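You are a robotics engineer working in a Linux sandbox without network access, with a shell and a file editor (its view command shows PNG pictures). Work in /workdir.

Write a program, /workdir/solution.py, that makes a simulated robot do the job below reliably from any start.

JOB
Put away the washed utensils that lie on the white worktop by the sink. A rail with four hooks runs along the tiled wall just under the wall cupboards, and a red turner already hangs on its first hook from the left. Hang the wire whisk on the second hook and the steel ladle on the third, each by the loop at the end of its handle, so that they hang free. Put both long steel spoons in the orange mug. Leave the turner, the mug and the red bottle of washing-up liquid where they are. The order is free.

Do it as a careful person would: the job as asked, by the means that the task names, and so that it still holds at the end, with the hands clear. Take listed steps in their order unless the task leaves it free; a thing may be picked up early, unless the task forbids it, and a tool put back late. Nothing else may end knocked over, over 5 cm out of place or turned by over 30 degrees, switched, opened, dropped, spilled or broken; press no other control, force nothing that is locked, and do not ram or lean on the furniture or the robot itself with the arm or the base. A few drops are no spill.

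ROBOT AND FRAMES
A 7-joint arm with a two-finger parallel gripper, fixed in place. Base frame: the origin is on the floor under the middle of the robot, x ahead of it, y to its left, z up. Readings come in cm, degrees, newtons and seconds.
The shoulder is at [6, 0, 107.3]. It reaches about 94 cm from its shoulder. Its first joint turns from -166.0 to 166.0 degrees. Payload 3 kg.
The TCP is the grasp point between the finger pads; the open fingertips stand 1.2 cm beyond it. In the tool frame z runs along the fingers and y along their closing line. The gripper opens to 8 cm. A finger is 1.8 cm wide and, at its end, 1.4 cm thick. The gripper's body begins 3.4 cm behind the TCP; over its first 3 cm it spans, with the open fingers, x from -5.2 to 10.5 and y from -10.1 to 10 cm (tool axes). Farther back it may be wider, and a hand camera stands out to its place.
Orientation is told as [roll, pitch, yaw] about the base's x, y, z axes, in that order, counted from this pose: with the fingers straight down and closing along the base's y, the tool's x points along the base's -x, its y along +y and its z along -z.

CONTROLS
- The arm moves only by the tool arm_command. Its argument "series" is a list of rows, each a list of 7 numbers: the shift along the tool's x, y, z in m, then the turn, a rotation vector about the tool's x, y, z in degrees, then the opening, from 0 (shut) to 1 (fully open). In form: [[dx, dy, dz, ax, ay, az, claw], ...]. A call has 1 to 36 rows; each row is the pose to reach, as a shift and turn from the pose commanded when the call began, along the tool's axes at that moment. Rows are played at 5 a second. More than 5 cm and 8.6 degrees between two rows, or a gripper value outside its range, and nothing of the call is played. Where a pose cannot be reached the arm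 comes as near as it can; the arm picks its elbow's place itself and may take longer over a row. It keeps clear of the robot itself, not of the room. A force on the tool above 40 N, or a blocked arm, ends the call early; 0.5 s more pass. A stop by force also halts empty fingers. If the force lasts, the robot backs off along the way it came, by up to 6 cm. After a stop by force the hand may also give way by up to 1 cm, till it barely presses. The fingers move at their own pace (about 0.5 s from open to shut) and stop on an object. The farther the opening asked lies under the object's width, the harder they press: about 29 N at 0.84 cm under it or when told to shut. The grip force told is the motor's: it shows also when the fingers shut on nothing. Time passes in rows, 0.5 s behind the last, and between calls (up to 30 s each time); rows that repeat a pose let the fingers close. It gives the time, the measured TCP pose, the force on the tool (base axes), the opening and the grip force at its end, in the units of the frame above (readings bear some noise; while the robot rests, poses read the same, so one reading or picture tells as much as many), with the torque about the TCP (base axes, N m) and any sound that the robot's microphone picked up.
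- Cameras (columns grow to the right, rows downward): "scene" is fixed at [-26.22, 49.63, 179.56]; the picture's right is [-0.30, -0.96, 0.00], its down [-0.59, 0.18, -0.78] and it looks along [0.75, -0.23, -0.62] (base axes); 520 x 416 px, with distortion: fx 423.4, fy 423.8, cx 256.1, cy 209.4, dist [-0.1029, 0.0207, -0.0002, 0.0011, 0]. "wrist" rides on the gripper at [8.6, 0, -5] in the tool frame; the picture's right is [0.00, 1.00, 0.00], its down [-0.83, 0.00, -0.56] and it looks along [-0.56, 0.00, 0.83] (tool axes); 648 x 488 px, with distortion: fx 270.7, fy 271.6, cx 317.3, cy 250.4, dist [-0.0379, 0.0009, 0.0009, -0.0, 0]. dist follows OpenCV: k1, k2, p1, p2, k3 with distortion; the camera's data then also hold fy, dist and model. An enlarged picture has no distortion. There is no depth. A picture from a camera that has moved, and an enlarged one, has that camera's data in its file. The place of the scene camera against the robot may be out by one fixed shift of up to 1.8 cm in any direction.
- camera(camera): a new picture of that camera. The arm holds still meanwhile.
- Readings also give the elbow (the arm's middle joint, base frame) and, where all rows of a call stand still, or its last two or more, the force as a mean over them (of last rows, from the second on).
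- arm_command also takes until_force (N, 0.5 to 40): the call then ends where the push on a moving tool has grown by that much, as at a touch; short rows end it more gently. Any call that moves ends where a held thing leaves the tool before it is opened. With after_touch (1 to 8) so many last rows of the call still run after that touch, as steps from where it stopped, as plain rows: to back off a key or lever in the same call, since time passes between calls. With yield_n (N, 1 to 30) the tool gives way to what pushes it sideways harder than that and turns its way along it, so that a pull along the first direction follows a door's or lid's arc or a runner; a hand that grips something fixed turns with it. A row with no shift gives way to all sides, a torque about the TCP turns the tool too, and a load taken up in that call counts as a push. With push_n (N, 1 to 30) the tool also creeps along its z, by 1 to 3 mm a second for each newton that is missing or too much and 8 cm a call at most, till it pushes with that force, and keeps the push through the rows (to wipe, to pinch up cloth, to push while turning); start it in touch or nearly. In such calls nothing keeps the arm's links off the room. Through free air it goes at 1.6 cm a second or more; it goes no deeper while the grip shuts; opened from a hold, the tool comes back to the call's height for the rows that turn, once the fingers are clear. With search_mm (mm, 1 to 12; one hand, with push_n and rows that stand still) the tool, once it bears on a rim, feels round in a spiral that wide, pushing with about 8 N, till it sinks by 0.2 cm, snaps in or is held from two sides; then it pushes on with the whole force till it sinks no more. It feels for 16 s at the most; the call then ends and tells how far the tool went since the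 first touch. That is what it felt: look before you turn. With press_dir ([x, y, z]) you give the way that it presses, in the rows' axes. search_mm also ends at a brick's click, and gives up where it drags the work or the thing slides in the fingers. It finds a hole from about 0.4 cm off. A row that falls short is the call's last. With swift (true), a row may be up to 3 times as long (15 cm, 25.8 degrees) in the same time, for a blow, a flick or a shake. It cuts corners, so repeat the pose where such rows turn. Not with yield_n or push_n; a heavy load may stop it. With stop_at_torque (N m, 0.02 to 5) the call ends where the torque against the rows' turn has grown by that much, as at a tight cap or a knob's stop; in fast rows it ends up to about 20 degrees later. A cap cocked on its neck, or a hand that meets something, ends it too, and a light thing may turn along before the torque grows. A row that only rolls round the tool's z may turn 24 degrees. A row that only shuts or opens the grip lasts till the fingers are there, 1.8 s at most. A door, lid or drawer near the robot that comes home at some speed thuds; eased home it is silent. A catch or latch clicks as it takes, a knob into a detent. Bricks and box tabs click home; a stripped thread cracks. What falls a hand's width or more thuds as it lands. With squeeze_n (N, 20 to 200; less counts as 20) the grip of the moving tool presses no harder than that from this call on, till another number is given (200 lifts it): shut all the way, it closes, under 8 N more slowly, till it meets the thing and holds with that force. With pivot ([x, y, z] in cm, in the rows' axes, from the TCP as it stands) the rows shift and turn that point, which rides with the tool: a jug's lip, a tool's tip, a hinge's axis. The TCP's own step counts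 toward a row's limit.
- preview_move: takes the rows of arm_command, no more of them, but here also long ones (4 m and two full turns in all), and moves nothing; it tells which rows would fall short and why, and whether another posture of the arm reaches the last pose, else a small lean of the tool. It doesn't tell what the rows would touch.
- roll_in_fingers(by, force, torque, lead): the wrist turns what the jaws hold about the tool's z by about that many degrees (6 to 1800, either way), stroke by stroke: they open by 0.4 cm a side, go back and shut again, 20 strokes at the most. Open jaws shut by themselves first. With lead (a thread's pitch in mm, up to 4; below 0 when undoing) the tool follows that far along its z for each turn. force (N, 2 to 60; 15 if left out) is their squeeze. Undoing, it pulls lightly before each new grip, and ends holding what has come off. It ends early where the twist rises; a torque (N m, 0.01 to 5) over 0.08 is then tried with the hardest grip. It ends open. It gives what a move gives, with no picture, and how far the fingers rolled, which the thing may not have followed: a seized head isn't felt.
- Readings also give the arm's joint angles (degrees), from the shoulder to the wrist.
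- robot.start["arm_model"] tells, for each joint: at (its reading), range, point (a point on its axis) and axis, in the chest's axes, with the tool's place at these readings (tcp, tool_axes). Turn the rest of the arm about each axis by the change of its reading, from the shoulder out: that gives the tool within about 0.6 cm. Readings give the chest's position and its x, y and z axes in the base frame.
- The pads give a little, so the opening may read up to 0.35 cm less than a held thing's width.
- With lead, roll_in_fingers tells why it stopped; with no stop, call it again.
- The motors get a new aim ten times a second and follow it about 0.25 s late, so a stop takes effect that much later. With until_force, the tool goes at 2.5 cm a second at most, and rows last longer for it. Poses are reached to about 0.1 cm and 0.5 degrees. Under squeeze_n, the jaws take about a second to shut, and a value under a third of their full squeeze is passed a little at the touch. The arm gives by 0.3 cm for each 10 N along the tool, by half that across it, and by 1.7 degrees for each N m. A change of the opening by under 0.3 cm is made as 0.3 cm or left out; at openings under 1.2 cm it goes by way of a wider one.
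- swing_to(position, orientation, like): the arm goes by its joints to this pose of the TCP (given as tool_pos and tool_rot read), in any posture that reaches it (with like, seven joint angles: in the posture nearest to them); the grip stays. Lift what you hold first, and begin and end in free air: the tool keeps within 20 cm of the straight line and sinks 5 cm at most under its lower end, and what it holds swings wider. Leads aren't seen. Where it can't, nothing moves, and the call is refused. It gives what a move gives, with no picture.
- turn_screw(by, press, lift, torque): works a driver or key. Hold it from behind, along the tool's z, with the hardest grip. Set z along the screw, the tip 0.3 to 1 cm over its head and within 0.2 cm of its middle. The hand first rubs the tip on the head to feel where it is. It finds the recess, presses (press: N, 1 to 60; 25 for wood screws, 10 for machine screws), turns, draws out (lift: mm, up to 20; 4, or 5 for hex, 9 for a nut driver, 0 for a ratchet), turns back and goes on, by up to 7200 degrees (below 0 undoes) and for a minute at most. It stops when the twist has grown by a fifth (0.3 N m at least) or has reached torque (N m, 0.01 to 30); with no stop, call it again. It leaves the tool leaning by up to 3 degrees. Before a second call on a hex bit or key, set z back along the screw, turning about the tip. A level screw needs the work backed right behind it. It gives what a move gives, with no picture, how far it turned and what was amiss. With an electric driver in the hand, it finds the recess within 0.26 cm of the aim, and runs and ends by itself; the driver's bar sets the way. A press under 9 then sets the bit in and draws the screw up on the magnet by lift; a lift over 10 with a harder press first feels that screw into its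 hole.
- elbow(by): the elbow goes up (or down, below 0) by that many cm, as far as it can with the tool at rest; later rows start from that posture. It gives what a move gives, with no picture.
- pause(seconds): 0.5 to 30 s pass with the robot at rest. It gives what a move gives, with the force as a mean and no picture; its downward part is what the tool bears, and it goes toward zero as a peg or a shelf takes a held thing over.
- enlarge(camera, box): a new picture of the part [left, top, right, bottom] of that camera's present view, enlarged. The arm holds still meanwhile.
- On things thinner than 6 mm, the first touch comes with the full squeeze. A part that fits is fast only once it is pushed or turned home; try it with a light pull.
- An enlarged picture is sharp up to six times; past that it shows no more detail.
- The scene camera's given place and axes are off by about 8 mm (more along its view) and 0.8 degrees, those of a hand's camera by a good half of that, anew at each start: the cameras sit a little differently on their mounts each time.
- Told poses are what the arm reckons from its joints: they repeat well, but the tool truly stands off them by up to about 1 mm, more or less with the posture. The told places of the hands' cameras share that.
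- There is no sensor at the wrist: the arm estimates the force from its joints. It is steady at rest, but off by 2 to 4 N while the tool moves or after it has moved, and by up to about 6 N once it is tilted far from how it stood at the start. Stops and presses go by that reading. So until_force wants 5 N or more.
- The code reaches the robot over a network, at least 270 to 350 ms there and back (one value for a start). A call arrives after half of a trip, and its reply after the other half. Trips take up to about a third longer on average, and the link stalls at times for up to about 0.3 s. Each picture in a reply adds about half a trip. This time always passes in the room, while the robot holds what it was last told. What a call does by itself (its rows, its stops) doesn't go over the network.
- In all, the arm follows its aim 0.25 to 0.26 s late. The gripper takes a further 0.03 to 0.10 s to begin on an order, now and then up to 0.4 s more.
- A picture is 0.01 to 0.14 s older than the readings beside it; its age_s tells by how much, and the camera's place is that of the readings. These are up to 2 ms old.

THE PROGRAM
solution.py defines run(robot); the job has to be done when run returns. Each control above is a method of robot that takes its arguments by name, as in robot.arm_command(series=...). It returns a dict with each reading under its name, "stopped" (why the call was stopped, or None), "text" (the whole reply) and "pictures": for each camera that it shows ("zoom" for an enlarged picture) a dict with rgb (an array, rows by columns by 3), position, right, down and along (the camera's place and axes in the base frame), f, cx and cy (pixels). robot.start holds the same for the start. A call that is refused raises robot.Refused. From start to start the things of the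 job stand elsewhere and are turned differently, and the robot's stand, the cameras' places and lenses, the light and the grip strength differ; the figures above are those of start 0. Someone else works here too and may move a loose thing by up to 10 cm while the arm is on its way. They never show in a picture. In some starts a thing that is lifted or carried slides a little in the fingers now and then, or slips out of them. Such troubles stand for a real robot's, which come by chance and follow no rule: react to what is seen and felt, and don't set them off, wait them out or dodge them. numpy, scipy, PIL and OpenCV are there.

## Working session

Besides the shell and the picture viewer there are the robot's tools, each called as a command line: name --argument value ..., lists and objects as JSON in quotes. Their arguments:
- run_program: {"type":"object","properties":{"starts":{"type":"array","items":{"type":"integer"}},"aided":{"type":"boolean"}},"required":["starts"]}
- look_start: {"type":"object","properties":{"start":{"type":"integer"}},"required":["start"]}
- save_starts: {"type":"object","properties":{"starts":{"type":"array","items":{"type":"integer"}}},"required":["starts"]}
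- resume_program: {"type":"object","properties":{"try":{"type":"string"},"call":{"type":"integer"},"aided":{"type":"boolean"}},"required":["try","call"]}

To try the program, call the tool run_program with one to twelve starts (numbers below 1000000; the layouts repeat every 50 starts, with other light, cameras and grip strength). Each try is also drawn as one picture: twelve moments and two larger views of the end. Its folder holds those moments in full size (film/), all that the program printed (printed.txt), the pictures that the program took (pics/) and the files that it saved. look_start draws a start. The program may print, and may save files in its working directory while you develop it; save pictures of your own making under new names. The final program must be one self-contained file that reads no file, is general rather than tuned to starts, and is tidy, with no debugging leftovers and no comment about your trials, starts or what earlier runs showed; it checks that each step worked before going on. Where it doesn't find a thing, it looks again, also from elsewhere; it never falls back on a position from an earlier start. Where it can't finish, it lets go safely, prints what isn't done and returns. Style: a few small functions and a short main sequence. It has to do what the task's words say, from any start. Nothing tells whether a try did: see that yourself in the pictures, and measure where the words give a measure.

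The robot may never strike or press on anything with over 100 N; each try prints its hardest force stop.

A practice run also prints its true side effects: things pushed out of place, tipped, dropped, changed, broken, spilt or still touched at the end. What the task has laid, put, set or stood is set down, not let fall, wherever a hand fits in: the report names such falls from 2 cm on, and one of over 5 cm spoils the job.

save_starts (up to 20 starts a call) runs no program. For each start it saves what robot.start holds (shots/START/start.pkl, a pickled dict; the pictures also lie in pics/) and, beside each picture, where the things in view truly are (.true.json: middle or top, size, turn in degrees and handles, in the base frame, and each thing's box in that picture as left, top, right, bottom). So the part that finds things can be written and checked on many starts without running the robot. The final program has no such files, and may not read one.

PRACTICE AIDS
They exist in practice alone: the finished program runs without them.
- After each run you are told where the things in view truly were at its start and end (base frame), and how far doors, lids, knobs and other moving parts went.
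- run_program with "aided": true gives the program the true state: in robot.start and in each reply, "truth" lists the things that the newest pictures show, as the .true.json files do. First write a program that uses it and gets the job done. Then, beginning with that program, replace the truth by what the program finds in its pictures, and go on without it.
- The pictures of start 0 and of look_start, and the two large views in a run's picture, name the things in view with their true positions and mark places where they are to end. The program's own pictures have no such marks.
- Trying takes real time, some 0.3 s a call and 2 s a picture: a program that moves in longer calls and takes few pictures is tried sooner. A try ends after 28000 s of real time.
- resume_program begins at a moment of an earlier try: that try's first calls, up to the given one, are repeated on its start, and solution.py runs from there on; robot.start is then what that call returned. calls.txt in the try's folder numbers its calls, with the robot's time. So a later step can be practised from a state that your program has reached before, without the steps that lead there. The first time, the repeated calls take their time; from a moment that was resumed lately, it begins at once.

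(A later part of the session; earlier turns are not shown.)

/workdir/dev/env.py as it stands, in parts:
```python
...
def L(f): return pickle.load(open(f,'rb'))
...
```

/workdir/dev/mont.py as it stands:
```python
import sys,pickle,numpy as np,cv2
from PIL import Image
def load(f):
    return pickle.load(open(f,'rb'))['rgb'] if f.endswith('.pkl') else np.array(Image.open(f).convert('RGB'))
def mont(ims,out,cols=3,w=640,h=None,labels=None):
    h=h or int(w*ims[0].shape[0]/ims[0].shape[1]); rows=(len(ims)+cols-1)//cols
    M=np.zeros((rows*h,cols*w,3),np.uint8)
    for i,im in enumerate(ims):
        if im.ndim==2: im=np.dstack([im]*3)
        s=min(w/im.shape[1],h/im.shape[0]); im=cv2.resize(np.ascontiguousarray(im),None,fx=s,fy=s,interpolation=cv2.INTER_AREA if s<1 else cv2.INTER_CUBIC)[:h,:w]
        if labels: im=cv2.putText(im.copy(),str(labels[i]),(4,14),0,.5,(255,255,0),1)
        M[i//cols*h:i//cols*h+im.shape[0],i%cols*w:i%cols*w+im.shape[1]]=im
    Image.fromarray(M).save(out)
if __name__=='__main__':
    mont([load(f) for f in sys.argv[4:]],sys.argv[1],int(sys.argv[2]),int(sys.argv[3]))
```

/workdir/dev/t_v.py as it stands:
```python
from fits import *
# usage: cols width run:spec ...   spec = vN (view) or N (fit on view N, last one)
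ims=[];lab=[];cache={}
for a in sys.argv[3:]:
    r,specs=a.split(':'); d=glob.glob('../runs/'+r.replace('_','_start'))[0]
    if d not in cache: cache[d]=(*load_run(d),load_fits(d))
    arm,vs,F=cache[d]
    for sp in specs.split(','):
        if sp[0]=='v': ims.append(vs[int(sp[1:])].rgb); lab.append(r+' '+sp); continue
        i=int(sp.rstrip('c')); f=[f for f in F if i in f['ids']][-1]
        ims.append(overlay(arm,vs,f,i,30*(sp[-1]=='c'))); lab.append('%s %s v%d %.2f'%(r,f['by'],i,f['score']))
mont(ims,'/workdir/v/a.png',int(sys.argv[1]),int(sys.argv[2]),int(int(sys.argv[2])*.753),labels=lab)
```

```bash
cd /workdir/dev && cat t_held1.py heldset.py fits.py; grep -n "held\|close mug\|mug plan" ../runs/026_start64/log.txt ../runs/026_start61/log.txt | cut -c1-150
```

```text
from fits import *
S=[s for s in L('held.pkl') if s['name']==sys.argv[1]]
cache={}
for s in S:
    if s['run'] not in cache: cache={s['run']:load_run('../runs/'+s['run'])}
    arm,vs=cache[s['run']]; a=copy.copy(arm); a.mount=s['mount']; v=vs[s['i']].in_hand(); v.arm=a; s['view']=v
kind=KINDS[sys.argv[1]]
def halo(view,outline,T):
    return max(match([view],outline+np.c_[np.zeros((len(outline),6)),d*np.sign(outline[:,6])],T[None],1.2,1)[0] for d in np.arange(.05,.22,.015))
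if __name__=='__main__':
  for s in S:
    v=s['view']; held=s['T']; pinch=held@pose(np.linalg.inv(held)[:3,3]); outline=moved(between(pinch,held),kind.end)
    res=[]
    for pitch in (-6,-3,0,3,6):
        T,sc=fit([v],outline,pinch@turn(Y,pitch),(0.3*(kind is not LADLE),0.15,0.1,0,1.0,0.4),1.2,flipped=1,tries=2)
        e=carry(between(held,T@between(pinch,held)),0*X); e[0]=as_six(between(pinch,T))[2] if kind is LADLE else e[0]
        res.append((round(e[2],1),round(e[0],1),round(sc,2),round(halo(v,outline,T),2)))
    res=sorted(set(res),key=lambda r:r[3]-r[2])
    print(s['run'][1:3]+'_'+s['run'][9:],s['i'],' | '.join('z%+.1f x%+.1f %.2f-%.2f'%r for r in res[:4]))
from fits import *
import os
def build():
    out=[]
    for d in sorted(glob.glob('../runs/02[1256]*')):
        if not os.path.exists(d+'/fits.pkl'): continue
        arm,vs=load_run(d); F=load_fits(d)
        for i,v in enumerate(vs):
            fs=[f for f in F if f['by']=='see_held' and i in f['ids']]
            if not fs: continue
            w=v.reading['gripper_width']; nm='whisk' if w>1.6 else 'ladle' if w>0.95 else 'spoon'
            end=KINDS[nm if nm!='spoon' else 'first spoon'].end
            f=fs[-1]
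            if len(f['outline'])!=len(end): print('skip',d,i); continue
            sh=f['outline'][0,:3]-end[0,:3]
            out.append(dict(run=os.path.basename(d),i=i,name=nm,T=f['T']@pose(sh),start=f['start']@pose(sh),score=f['score'],n=len(fs),mount=f['mount'],base=f['base'],sh=sh))
    return out
if __name__=='__main__':
    S=build(); pickle.dump(S,open('held.pkl','wb')); print(collections.Counter(s['name'] for s in S))
from env import *
def load_fits(d):
    F=[]
    with open(d+'/fits.pkl','rb') as f:
        while True:
            try: F.append(pickle.load(f))
            except EOFError: return F
def overlay(arm,vs,f,i,crop=None):
    arm.base,arm.mount=f['base'],f['mount']; v=vs[i].in_hand() if f['riding'] else vs[i]
    im=draw(v,f['outline'],f['start'],col=(255,0,0),rad=.7); im=draw(v,f['outline'],f['T'],im,rad=.9)
    if crop:
        p=v.project(carry(f['T'],f['outline'][:,:3]))[0]; lo=np.clip(p.min(0)-crop,0,None).astype(int); hi=(p.max(0)+crop).astype(int)
        if (hi>lo+5).all() and lo[0]<im.shape[1]-5 and lo[1]<im.shape[0]-5: im=im[lo[1]:hi[1],lo[0]:hi[0]]
    return im
if __name__=='__main__':
    d=sys.argv[1]; arm,vs=load_run(d); F=load_fits(d)
    if len(sys.argv)==2:
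        for k,f in enumerate(F):
            if len(f['ids'])>1 or f['by'] not in('settle','refine_kitchen') or f['ids'][0]>3: print(k,f['by'],f['ids'],'%.2f'%f['score'],as_six(between(f['start'],f['T'])))
    else:
        ims=[];lab=[]
        for a in sys.argv[4:]:
            if a[0]=='v': ims.append(vs[int(a[1:])].rgb); lab.append(a+' '+vs[int(a[1:])].tag); continue
            k=int(a.rstrip('c')); f=F[k]
            for i in f['ids']: ims.append(overlay(arm,vs,f,i,30*(a[-1]=='c'))); lab.append('%d %s v%d %.2f'%(k,f['by'],i,f['score']))
        mont(ims,'/workdir/v/a.png',int(sys.argv[2]),int(sys.argv[3]),int(int(sys.argv[3])*.753),labels=lab)
../runs/026_start64/log.txt:41:[522/899] held whisk 0.97 [ 0.03  0.21 -0.    0.    0.    0.01] 1.96 33
../runs/026_start64/log.txt:44:[532/917] held whisk 1.20 [ 0.08 -0.21  0.   -0.   -0.   -0.37] 1.96 34
../runs/026_start64/log.txt:46:[538/932] held whisk 1.29 [ 0.03 -0.02 -0.   -0.    0.   -0.04] 1.96 38
../runs/026_start64/log.txt:58:[600/1018] held first spoon 0.48 [ 0.14  0.12 -0.    0.    0.   -0.89] 0.84 42
../runs/026_start64/log.txt:59:[600/1018] held first spoon 0.60 [ 0.09  0.07 -0.33  0.   -9.46  0.34] 0.84 42
../runs/026_start64/log.txt:61:[600/1020] mug plan (315, 24, 30) 3 [-40.91 -36.09  10.14 144.96  43.48  62.34  95.84]
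../runs/026_start64/log.txt:62:[620/1062] held first spoon 0.55 [-0.01 -0.   -0.   -0.   -0.    0.45] 0.84 43
../runs/026_start64/log.txt:63:[620/1062] held first spoon 0.80 [ -0.24   0.04  -0.69   0.   -21.95  -1.06] 0.84 43
../runs/026_start64/log.txt:64:[620/1066] close mug 0.91 [-0.07 -0.36  0.    0.   -0.    1.68] 44
../runs/026_start64/log.txt:80:[699/1198] held second spoon 1.25 [ 0.02  0.11 -0.    0.    0.   -0.24] 0.76 50
../runs/026_start64/log.txt:82:[699/1199] mug plan (90, 24, -30) 1 [-44.65  14.39  18.81  87.89  22.78 100.39  52.01]
../runs/026_start64/log.txt:83:[714/1235] held second spoon 0.91 [ 0.07  0.02 -0.   -0.    0.    0.08] 0.76 51
../runs/026_start64/log.txt:84:[714/1238] close mug 0.86 [ 0.15  0.04  0.    0.   -0.    1.88] 52
../runs/026_start64/log.txt:93:[858/1483] held ladle 1.20 [ 0.09  0.2   0.   -0.   -0.    0.06] 1.12 58
../runs/026_start64/log.txt:96:[881/1526] held ladle 0.55 [ 0.02 -0.    0.    0.   -0.   -0.23] 1.12 59
../runs/026_start64/log.txt:97:[881/1526] held ladle 0.83 [ 0.   -0.04 -0.17  0.    0.98 -0.39] 1.12 59
../runs/026_start64/log.txt:99:[891/1543] held ladle 1.09 [ 0.04  0.09 -0.    0.   -0.    0.05] 1.12 60
../runs/026_start61/log.txt:13:[113/193] held ladle 0.92 [-0.   -0.12 -0.   -0.   -0.   -0.03] 1.20 9
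../runs/026_start61/log.txt:16:[135/229] held ladle 0.62 [ 0.08  0.28 -0.    0.    0.    0.18] 1.18 10
../runs/026_start61/log.txt:17:[135/230] held ladle 0.71 [ 0.    0.25 -0.65  0.   -6.47  0.01] 1.18 10
../runs/026_start61/log.txt:19:[144/244] held ladle 0.58 [ 0.01 -0.03 -0.   -0.   -0.    0.54] 1.18 11
../runs/026_start61/log.txt:20:[144/244] held ladle 0.71 [ 0.   -0.02 -0.12  0.   -5.2   0.02] 1.18 11
../runs/026_start61/log.txt:33:[284/422] held whisk 0.86 [-0.06 -0.06  0.   -0.    0.   -0.09] 1.94 21
../runs/026_start61/log.txt:36:[297/445] held whisk 0.75 [ 0.1  -0.11  0.    0.    0.   -0.4 ] 1.94 22
../runs/026_start61/log.txt:38:[303/461] held whisk 0.90 [-0.   -0.14  0.    0.    0.    0.07] 1.94 26
../runs/026_start61/log.txt:50:[360/548] held second spoon 1.25 [ 0.03 -0.02 -0.    0.   -0.    0.04] 0.75 30
../runs/026_start61/log.txt:52:[360/549] mug plan (300, 24, 0) 1 [ -34.35  -14.77   27.09  132.46    3.23   26.08 -173.27]
../runs/026_start61/log.txt:53:[386/600] held second spoon 0.95 [ 0.04 -0.25  0.    0.    0.   -0.26] 0.75 31
../runs/026_start61/log.txt:54:[386/603] close mug 1.03 [0.09 0.2  0.   0.   0.   0.45] 32
../runs/026_start61/log.txt:69:[474/757] held first spoon 1.25 [ 0.03 -0.14  0.   -0.   -0.    0.05] 0.72 37
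../runs/026_start61/log.txt:71:[474/759] mug plan (300, 24, 30) 4 [-99.14 -32.14  69.02 121.08  66.16  60.15 105.59]
../runs/026_start61/log.txt:72:[496/796] held first spoon 0.84 [-0.07  0.1   0.   -0.    0.   -1.62] 0.72 38
../runs/026_start61/log.txt:73:[496/799] close mug 0.83 [-0.05 -0.03  0.    0.    0.    0.45] 39
```

```bash
cd /workdir/dev && python t_v.py 3 600 026_64:v42,v43,v44,v52 026_61:v32 026_50:v58
```

```text
(no output)
```

View /workdir/v/a.png

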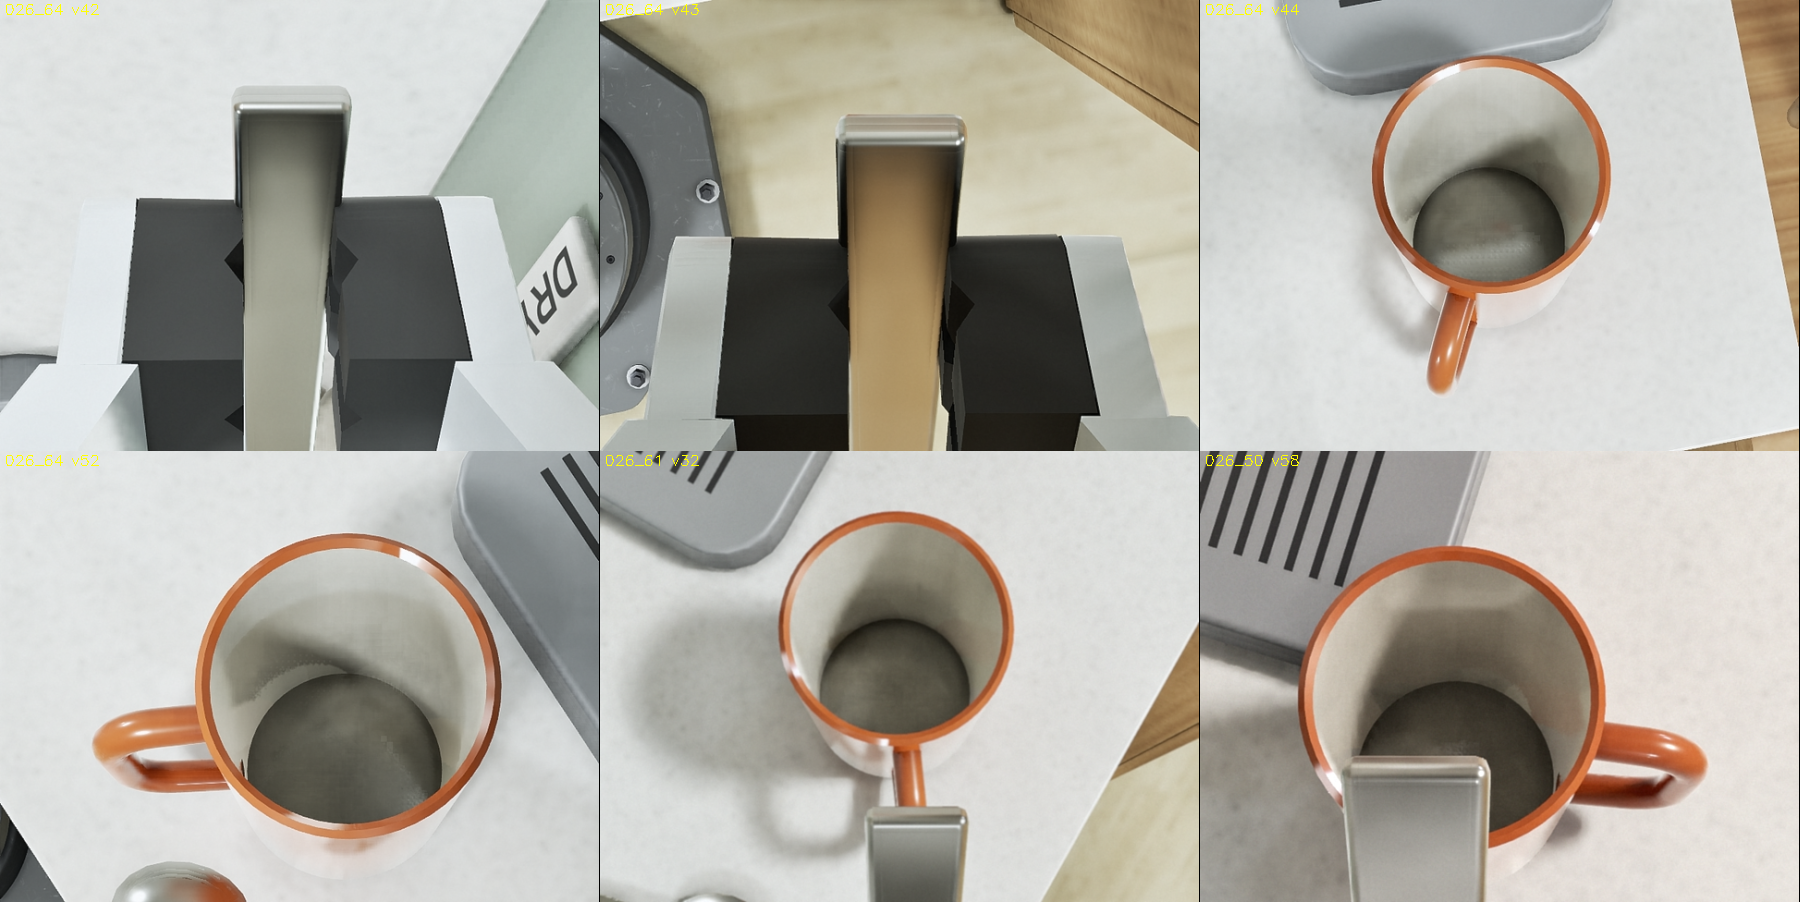

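```bash
cd /workdir; ls runs/026_start64/pics | head -20; ls runs/026_start64/pics | wc -l; ls runs/028_start50 runs/030_start50 runs/030_start50/pics; head -30 runs/026_start64/calls.txt | cut -c1-200; du -sh runs; df -h /workdir | tail -1
```

```text
000_scene.json
000_scene.png
000_wrist.json
000_wrist.png
001_wrist.json
001_wrist.png
012_wrist.json
012_wrist.png
018_wrist.json
018_wrist.png
022_wrist.json
022_wrist.png
025_wrist.json
025_wrist.png
029_wrist.json
029_wrist.png
041_zoom.json
041_zoom.png
056_zoom.json
056_zoom.png
214
runs/028_start50:
calls.txt
film
film.png
pics
printed.txt
solution.py
za.png

runs/030_start50:
calls.txt
film
film.png
pics
printed.txt
solution.py
za.png
zb.png
zc.png
zd.png
ze.png
zf.png

runs/030_start50/pics:
272_zoom.json
272_zoom.png
274_zoom.json
274_zoom.png
276_zoom.json
276_zoom.png
278_zoom.json
278_zoom.png
279_wrist.json
279_wrist.png
280_zoom.json
280_zoom.png
1 0.2 s camera
2 3.5 s arm_command
3 11.0 s swing_to
4 12.2 s arm_command
5 15.6 s swing_to
6 17.0 s swing_to
7 18.4 s swing_to
8 19.8 s swing_to
9 21.4 s swing_to
10 21.7 s camera
11 23.5 s swing_to
12 25.0 s swing_to
13 26.5 s swing_to
14 27.8 s swing_to
15 28.2 s camera
16 30.0 s swing_to
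17 31.5 s swing_to
18 31.8 s camera
19 33.5 s swing_to
20 34.9 s swing_to
21 35.2 s camera
22 37.1 s swing_to
23 38.5 s swing_to
24 38.9 s camera
25 70.5 s swing_to
26 71.9 s swing_to
27 73.4 s swing_to
28 74.8 s swing_to
29 76.3 s swing_to
30 77.7 s swing_to
1.5G	runs
/dev/vda        252G  3.0G   79G   4% /
```

```bash
cd /workdir/dev; python - <<'E'
from env import *
fs=['../runs/030_start50/pics/279_wrist.png']+sorted(glob.glob('../runs/028_start50/pics/*wrist.png'))+sorted(glob.glob('../runs/029_start50/pics/*wrist.png'))
print(fs)
mont([cv2.imread(f)[...,::-1].copy() for f in fs][:4],'/workdir/v/a.png',2,900,678,labels=[f[8:] for f in fs][:4])
E
cat r1.py
```

```text
['../runs/030_start50/pics/279_wrist.png', '../runs/029_start50/pics/279_wrist.png']
import numpy as np, cv2
def run(robot):
    EXTRA=0.22
    def show(tag,r):
        print(tag,*[r.get(k) for k in ('time_s','tool_pos','tool_rot','ft_force','gripper_width','grip_force','stopped')])
        for t in r.get('truth',[])[:99 if tag=='d' else 0]:
            if 'spoon' in t['name']: print('    ',{k:v for k,v in t.items() if k!='box'})
    def pic(n):
        r=robot.enlarge(camera='wrist',box=[216,200,432,363]); cv2.imwrite('z%s.png'%n,r['pictures']['zoom']['rgb'][...,::-1]); show(n,r)
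    o=2.62/8
    r=robot.arm_command(series=[[0,0,(0.04+EXTRA/100)*k/6,0,0,0,o] for k in range(1,7)],until_force=10); show('down',r); pic('a')
    r=robot.arm_command(series=[[0,0,0,0,0,0,0]]*3); show('shut',r); pic('b')
    r=robot.arm_command(series=[[0,0,-0.02*k/3,0,0,0,0] for k in range(1,4)]); show('lift',r); pic('c')
    r=robot.arm_command(series=[[0,0,-0.11*k/6,0,0,0,0] for k in range(1,7)]); show('lift',r); pic('d')
    r=robot.camera(camera='wrist'); show('raw',r); cv2.imwrite('ze.png',r['pictures']['wrist']['rgb'][...,::-1])
    r=robot.enlarge(camera='wrist',box=[236,366,398,488]); cv2.imwrite('zf.png',r['pictures']['zoom']['rgb'][...,::-1])
```

View /workdir/v/a.png

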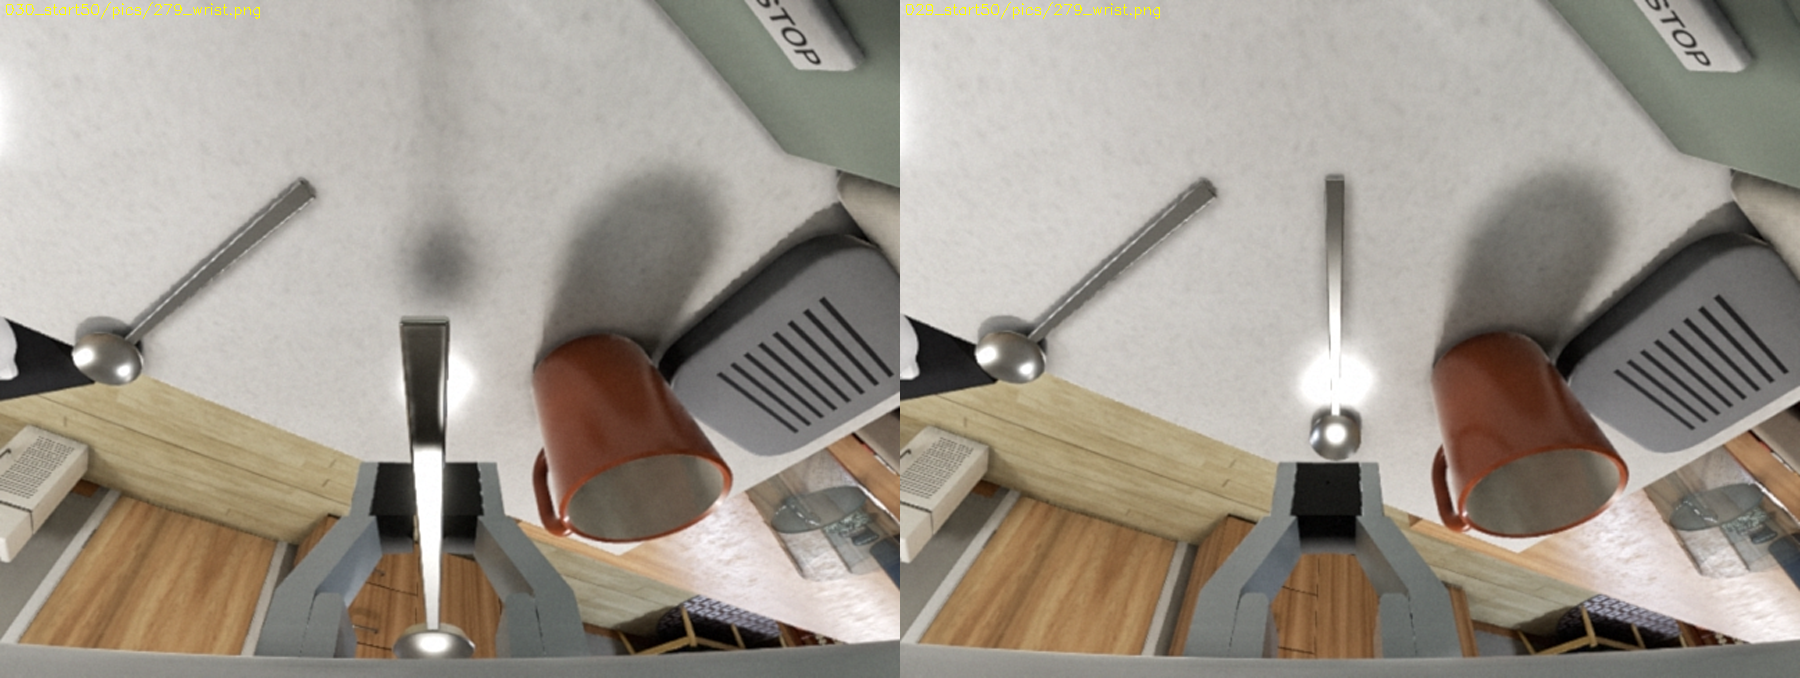

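```bash
cd /workdir/dev; cat t_slide.py; head -40 ../runs/026_start64/log.txt | cut -c1-220; python - <<'E'
from env import *
for f in sorted(glob.glob('../runs/021_start10/view*.pkl'))[8:30:3]:
    r=L(f)['reading']
    print(r['time_s'],r['gripper_width'],[ {k:v for k,v in t.items() if k!='box'} for t in r.get('truth',[]) if t['name'] in('ladle','whisk','long spoon','spoon')])
print(r.keys()); print(r['text'][:1500]); print([t['name'] for t in r['truth']])
E
```

```text
from env import *
import os
for d in sorted(sum([glob.glob('../runs/%s*'%p) for p in sys.argv[1:]],[])):
    last=None
    for f in sorted(glob.glob(d+'/view*.pkl')):
        r=L(f); R=r['reading']
        if R['gripper_width']>2.3 or 'truth' not in R: last=None; continue
        nm='whisk' if R['gripper_width']>1.6 else 'ladle' if R['gripper_width']>0.95 else 'spoon'
        T=pose(R['tool_pos'],Rotation.from_euler('xyz',R['tool_rot'],degrees=True).as_matrix()@FINGERS_DOWN)
        ts=[t for t in R['truth'] if nm in t['name'] and 'centre' in t]
        if not ts: continue
        c=min((carry(np.linalg.inv(T),t['centre']) for t in ts),key=np.linalg.norm)
        if last is None: print('\n',os.path.basename(d),nm,c,end=' ')
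        else: print(f[-6:-4],np.round(c-last,1)+0,end=' ')
        if last is None: last=c
[11/22] FAILED the arm stopped: the arm was blocked (arm near the robot's body); the commanded pose is now the measured one
[38/88] spot mug 0.77 [-45.32 -78.25] 152.87
[38/108] spot ladle 0.66 [-23.2  -23.97] -0.10
[38/116] spot first spoon 0.87 [-33.89 -41.85] 90.13
[38/122] spot second spoon 0.80 [-54.1  -37.58] 109.33
[38/128] spot whisk 0.62 [-13.03 -15.05] -1.39
[38/128] planned 1 0.78 0 [ 25.39 -18.23  14.42 142.26   2.63  54.92  67.74]
[130/257] hook ladle 1.00 [ -0.21  -9.86 142.42] [6, 7]
[130/257] FAILED the arm can't get there
[172/320] spot mug 0.79 [-45.31 -78.42] 150.97
[172/325] spot ladle 0.66 [-22.79 -24.03] -0.19
[172/329] spot first spoon 0.90 [-34.06 -41.84] 90.45
[172/334] spot second spoon 0.78 [-54.17 -37.69] 109.19
[172/341] spot whisk 0.47 [-12.78 -15.09] -1.66
[172/341] planned 1 0.85 0 [ 67.86 -19.97 -27.02 142.11 -13.61  56.14  79.65]
[238/430] hook ladle 0.93 [ -0.33  -9.27 142.31] [12, 13]
[238/430] FAILED the arm can't get there
[286/510] spot mug 0.72 [-45.3  -78.92] 150.05
[286/516] spot ladle 0.62 [-21.93 -24.21] 0.11
[286/523] spot first spoon 0.75 [-33.87 -42.06] 91.13
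[286/529] spot second spoon 0.72 [-54.27 -38.08] 109.52
[286/534] spot whisk 0.57 [-12.99 -15.35] -1.04
[286/535] planned 1 0.90 0 [ 47.34 -17.47  -7.   141.94  -5.4   55.01  73.09]
[363/640] hook ladle 1.01 [ -0.51  -9.66 142.42] [19, 20]
[363/640] FAILED the arm can't get there
[414/737] spot mug 0.80 [-45.25 -78.37] 151.23
[414/744] spot ladle 0.71 [-22.77 -24.03] 0.50
[414/747] spot first spoon 0.89 [-34.06 -41.83] 90.49
[414/752] spot second spoon 0.80 [-54.16 -37.57] 109.25
[414/758] spot whisk 0.49 [-12.89 -15.08] -1.63
[414/758] planned 1 0.84 0 [ 67.82 -19.98 -26.94 142.13 -13.58  56.14  79.68]
[482/840] hook whisk 0.91 [ -0.36   0.71 142.33] [25, 26]
[494/853] close whisk 0.97 [-0.42  0.37 -0.03 -0.02 -0.    0.29] 27
[504/869] close whisk 0.76 [-0.2   0.23 -0.01 -0.06  0.    0.78] 29
[504/872] loop 0.63 [-13.37 -14.59  91.92] 16.96 [28, 30]
[504/872] planned 2 0.89 1 [  68.44   -1.74   -2.49  130.97   14.53   32.45 -166.57]
[511/880] close whisk 0.79 [  0.02  -0.13   0.1  -16.88   0.38  -1.4 ] 31
[513/884] close whisk 0.84 [ -0.07   0.08  -0.03 -16.99   0.05   0.36] 32
[517/888] down [-0.    0.01 -0.03  0.05 -0.12 -0.13] [0.0, -0.1, 0.5] None
[519/891] grip 1.96 39.50
127.6 8.0 [{'name': 'long spoon', 'centre': [20.5, 27.0, 91.2], 'size': [4.0, 20.9, 0.8], 'yaw': 30.0, 'tilt': 1, 'foot_top_z': [90.6, 91.9]}, {'name': 'whisk', 'centre': [9.2, 54.4, 93.7], 'size': [28.9, 5.6, 5.3], 'yaw': -135.0, 'tilt': 0, 'foot_top_z': [91.0, 96.3], 'handles': [[14.7, 60.2, 92.4]]}, {'name': 'ladle', 'centre': [17.0, 46.7, 95.4], 'size': [30.9, 8.2, 8.7], 'yaw': -135.0, 'tilt': 0, 'foot_top_z': [91.0, 99.7], 'handles': [[21.0, 50.5, 92.7]]}, {'name': 'long spoon', 'centre': [39.0, 31.1, 91.2], 'size': [4.0, 20.9, 0.8], 'yaw': -123.0, 'tilt': 1, 'foot_top_z': [90.6, 91.9]}]
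143.5 8.0 [{'name': 'long spoon', 'centre': [20.5, 27.0, 91.2], 'size': [4.0, 20.9, 0.8], 'yaw': 30.0, 'tilt': 1, 'foot_top_z': [90.6, 91.9]}, {'name': 'whisk', 'centre': [9.2, 54.4, 93.7], 'size': [28.9, 5.6, 5.3], 'yaw': -135.0, 'tilt': 0, 'foot_top_z': [91.0, 96.3], 'handles': [[14.7, 60.2, 92.4]]}, {'name': 'ladle', 'centre': [17.0, 46.7, 95.4], 'size': [30.9, 8.2, 8.7], 'yaw': -135.0, 'tilt': 0, 'foot_top_z': [91.0, 99.7], 'handles': [[21.0, 50.5, 92.7]]}, {'name': 'long spoon', 'centre': [39.0, 31.1, 91.2], 'size': [4.0, 20.9, 0.8], 'yaw': -123.0, 'tilt': 1, 'foot_top_z': [90.6, 91.9]}]
167.3 1.95 [{'name': 'long spoon', 'centre': [20.5, 27.0, 91.2], 'size': [4.0, 20.9, 0.8], 'yaw': 30.0, 'tilt': 1, 'foot_top_z': [90.6, 91.9]}, {'name': 'whisk', 'centre': [28.6, 71.2, 136.3], 'size': [28.9, 5.6, 5.3], 'yaw': -72.0, 'tilt': 117, 'foot_top_z': [129.3, 143.3], 'handles': [[27.3, 78.8, 138.6]]}, {'name': 'ladle', 'centre': [17.0, 46.7, 95.4], 'size': [30.9, 8.2, 8.7], 'yaw': -135.0, 'tilt': 0, 'foot_top_z': [91.0, 99.7], 'handles': [[21.0, 50.5, 92.7]]}, {'name': 'long spoon', 'centre': [39.0, 31.1, 91.2], 'size': [4.0, 20.9, 0.8], 'yaw': -123.0, 'tilt': 1, 'foot_top_z': [90.6, 91.9]}]
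173.6 1.95 [{'name': 'long spoon', 'centre': [20.5, 27.0, 91.2], 'size': [4.0, 20.9, 0.8], 'yaw': 30.0, 'tilt': 1, 'foot_top_z': [90.6, 91.9]}, {'name': 'whisk', 'centre': [27.6, 75.2, 141.2], 'size': [28.9, 5.6, 5.3], 'yaw': -72.0, 'tilt': 117, 'foot_top_z': [134.2, 148.1], 'handles': [[26.3, 82.8, 143.4]]}, {'name': 'ladle', 'centre': [17.0, 46.7, 95.4], 'size': [30.9, 8.2, 8.7], 'yaw': -135.0, 'tilt': 0, 'foot_top_z': [91.0, 99.7], 'handles': [[21.0, 50.5, 92.7]]}, {'name': 'long spoon', 'centre': [39.0, 31.1, 91.2], 'size': [4.0, 20.9, 0.8], 'yaw': -123.0, 'tilt': 1, 'foot_top_z': [90.6, 91.9]}]
203.0 7.84 [{'name': 'long spoon', 'centre': [20.5, 27.0, 91.2], 'size': [4.0, 20.9, 0.8], 'yaw': 30.0, 'tilt': 1, 'foot_top_z': [90.6, 91.9]}, {'name': 'whisk', 'centre': [24.6, 89.2, 128.3], 'size': [28.9, 5.6, 5.3], 'yaw': -37.0, 'tilt': 94, 'foot_top_z': [113.7, 142.9], 'handles': [[25.2, 88.9, 136.4]]}, {'name': 'ladle', 'centre': [17.0, 46.7, 95.4], 'size': [30.9, 8.2, 8.7], 'yaw': -135.0, 'tilt': 0, 'foot_top_z': [91.0, 99.7], 'handles': [[21.0, 50.5, 92.7]]}, {'name': 'long spoon', 'centre': [39.0, 31.1, 91.2], 'size': [4.0, 20.9, 0.8], 'yaw': -123.0, 'tilt': 1, 'foot_top_z': [90.6, 91.9]}]
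251.2 7.84 [{'name': 'long spoon', 'centre': [20.5, 27.0, 91.2], 'size': [4.0, 20.9, 0.8], 'yaw': 30.0, 'tilt': 1, 'foot_top_z': [90.6, 91.9]}, {'name': 'whisk', 'centre': [24.6, 89.2, 128.3], 'size': [28.9, 5.6, 5.3], 'yaw': -37.0, 'tilt': 94, 'foot_top_z': [113.7, 142.9], 'handles': [[25.2, 88.9, 136.4]]}, {'name': 'ladle', 'centre': [17.0, 46.7, 95.4], 'size': [30.9, 8.2, 8.7], 'yaw': -135.0, 'tilt': 0, 'foot_top_z': [91.0, 99.7], 'handles': [[21.0, 50.5, 92.7]]}, {'name': 'long spoon', 'centre': [39.0, 31.1, 91.2], 'size': [4.0, 20.9, 0.8], 'yaw': -123.0, 'tilt': 1, 'foot_top_z': [90.6, 91.9]}]
280.6 1.15 [{'name': 'long spoon', 'centre': [20.5, 27.0, 91.2], 'size': [4.0, 20.9, 0.8], 'yaw': 30.0, 'tilt': 1, 'foot_top_z': [90.6, 91.9]}, {'name': 'whisk', 'centre': [24.6, 89.2, 128.3], 'size': [28.9, 5.6, 5.3], 'yaw': -37.0, 'tilt': 94, 'foot_top_z': [113.7, 142.9], 'handles': [[25.2, 88.9, 136.4]]}, {'name': 'ladle', 'centre': [17.3, 46.3, 108.4], 'size': [30.9, 8.2, 8.7], 'yaw': -134.0, 'tilt': 0, 'foot_top_z': [104.0, 112.8], 'handles': [[21.4, 50.2, 105.8]]}, {'name': 'long spoon', 'centre': [39.0, 31.1, 91.2], 'size': [4.0, 20.9, 0.8], 'yaw': -123.0, 'tilt': 1, 'foot_top_z': [90.6, 91.9]}]
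dict_keys(['stopped', 'text', 'time_s', 'tool_pos', 'tool_rot', 'ft_force', 'wrist_torque', 'gripper_width', 'grip_force', 'joint angles', 'elbow', "joints allow a turn about the tool's z of", 'chest position', 'chest axes', 'truth'])
time_s: 280.6
tool_pos: [15.57, 44.34, 105.34]
tool_rot: [0.1, 5.2, -134.1]
ft_force: [0.9, 1.3, -1.2]
wrist_torque: [-0.23, -0.05, 0.14]
gripper_width: 1.15
grip_force: 44.0
joint angles: [54.2, -18.7, 23.6, 141.1, 5.9, 51.9, -152.4]
elbow: [1.61, -0.5, 139.7]
joints allow a turn about the tool's z of: [230.0, -60.0]
chest position: [0.01, 0.01, 107.29]
chest axes: [[1.0, 0.0, 0.0], [0.0, 1.0, 0.0], [0.0, 0.0, 1.0]]
['long spoon', 'mug', 'whisk', 'second utensil rail hook', 'ladle', 'third utensil rail hook', 'long spoon', 'food waste dryer start key', 'food waste dryer stop key', 'washing-up liquid', 'food waste dryer', 'waste dryer lid']
```

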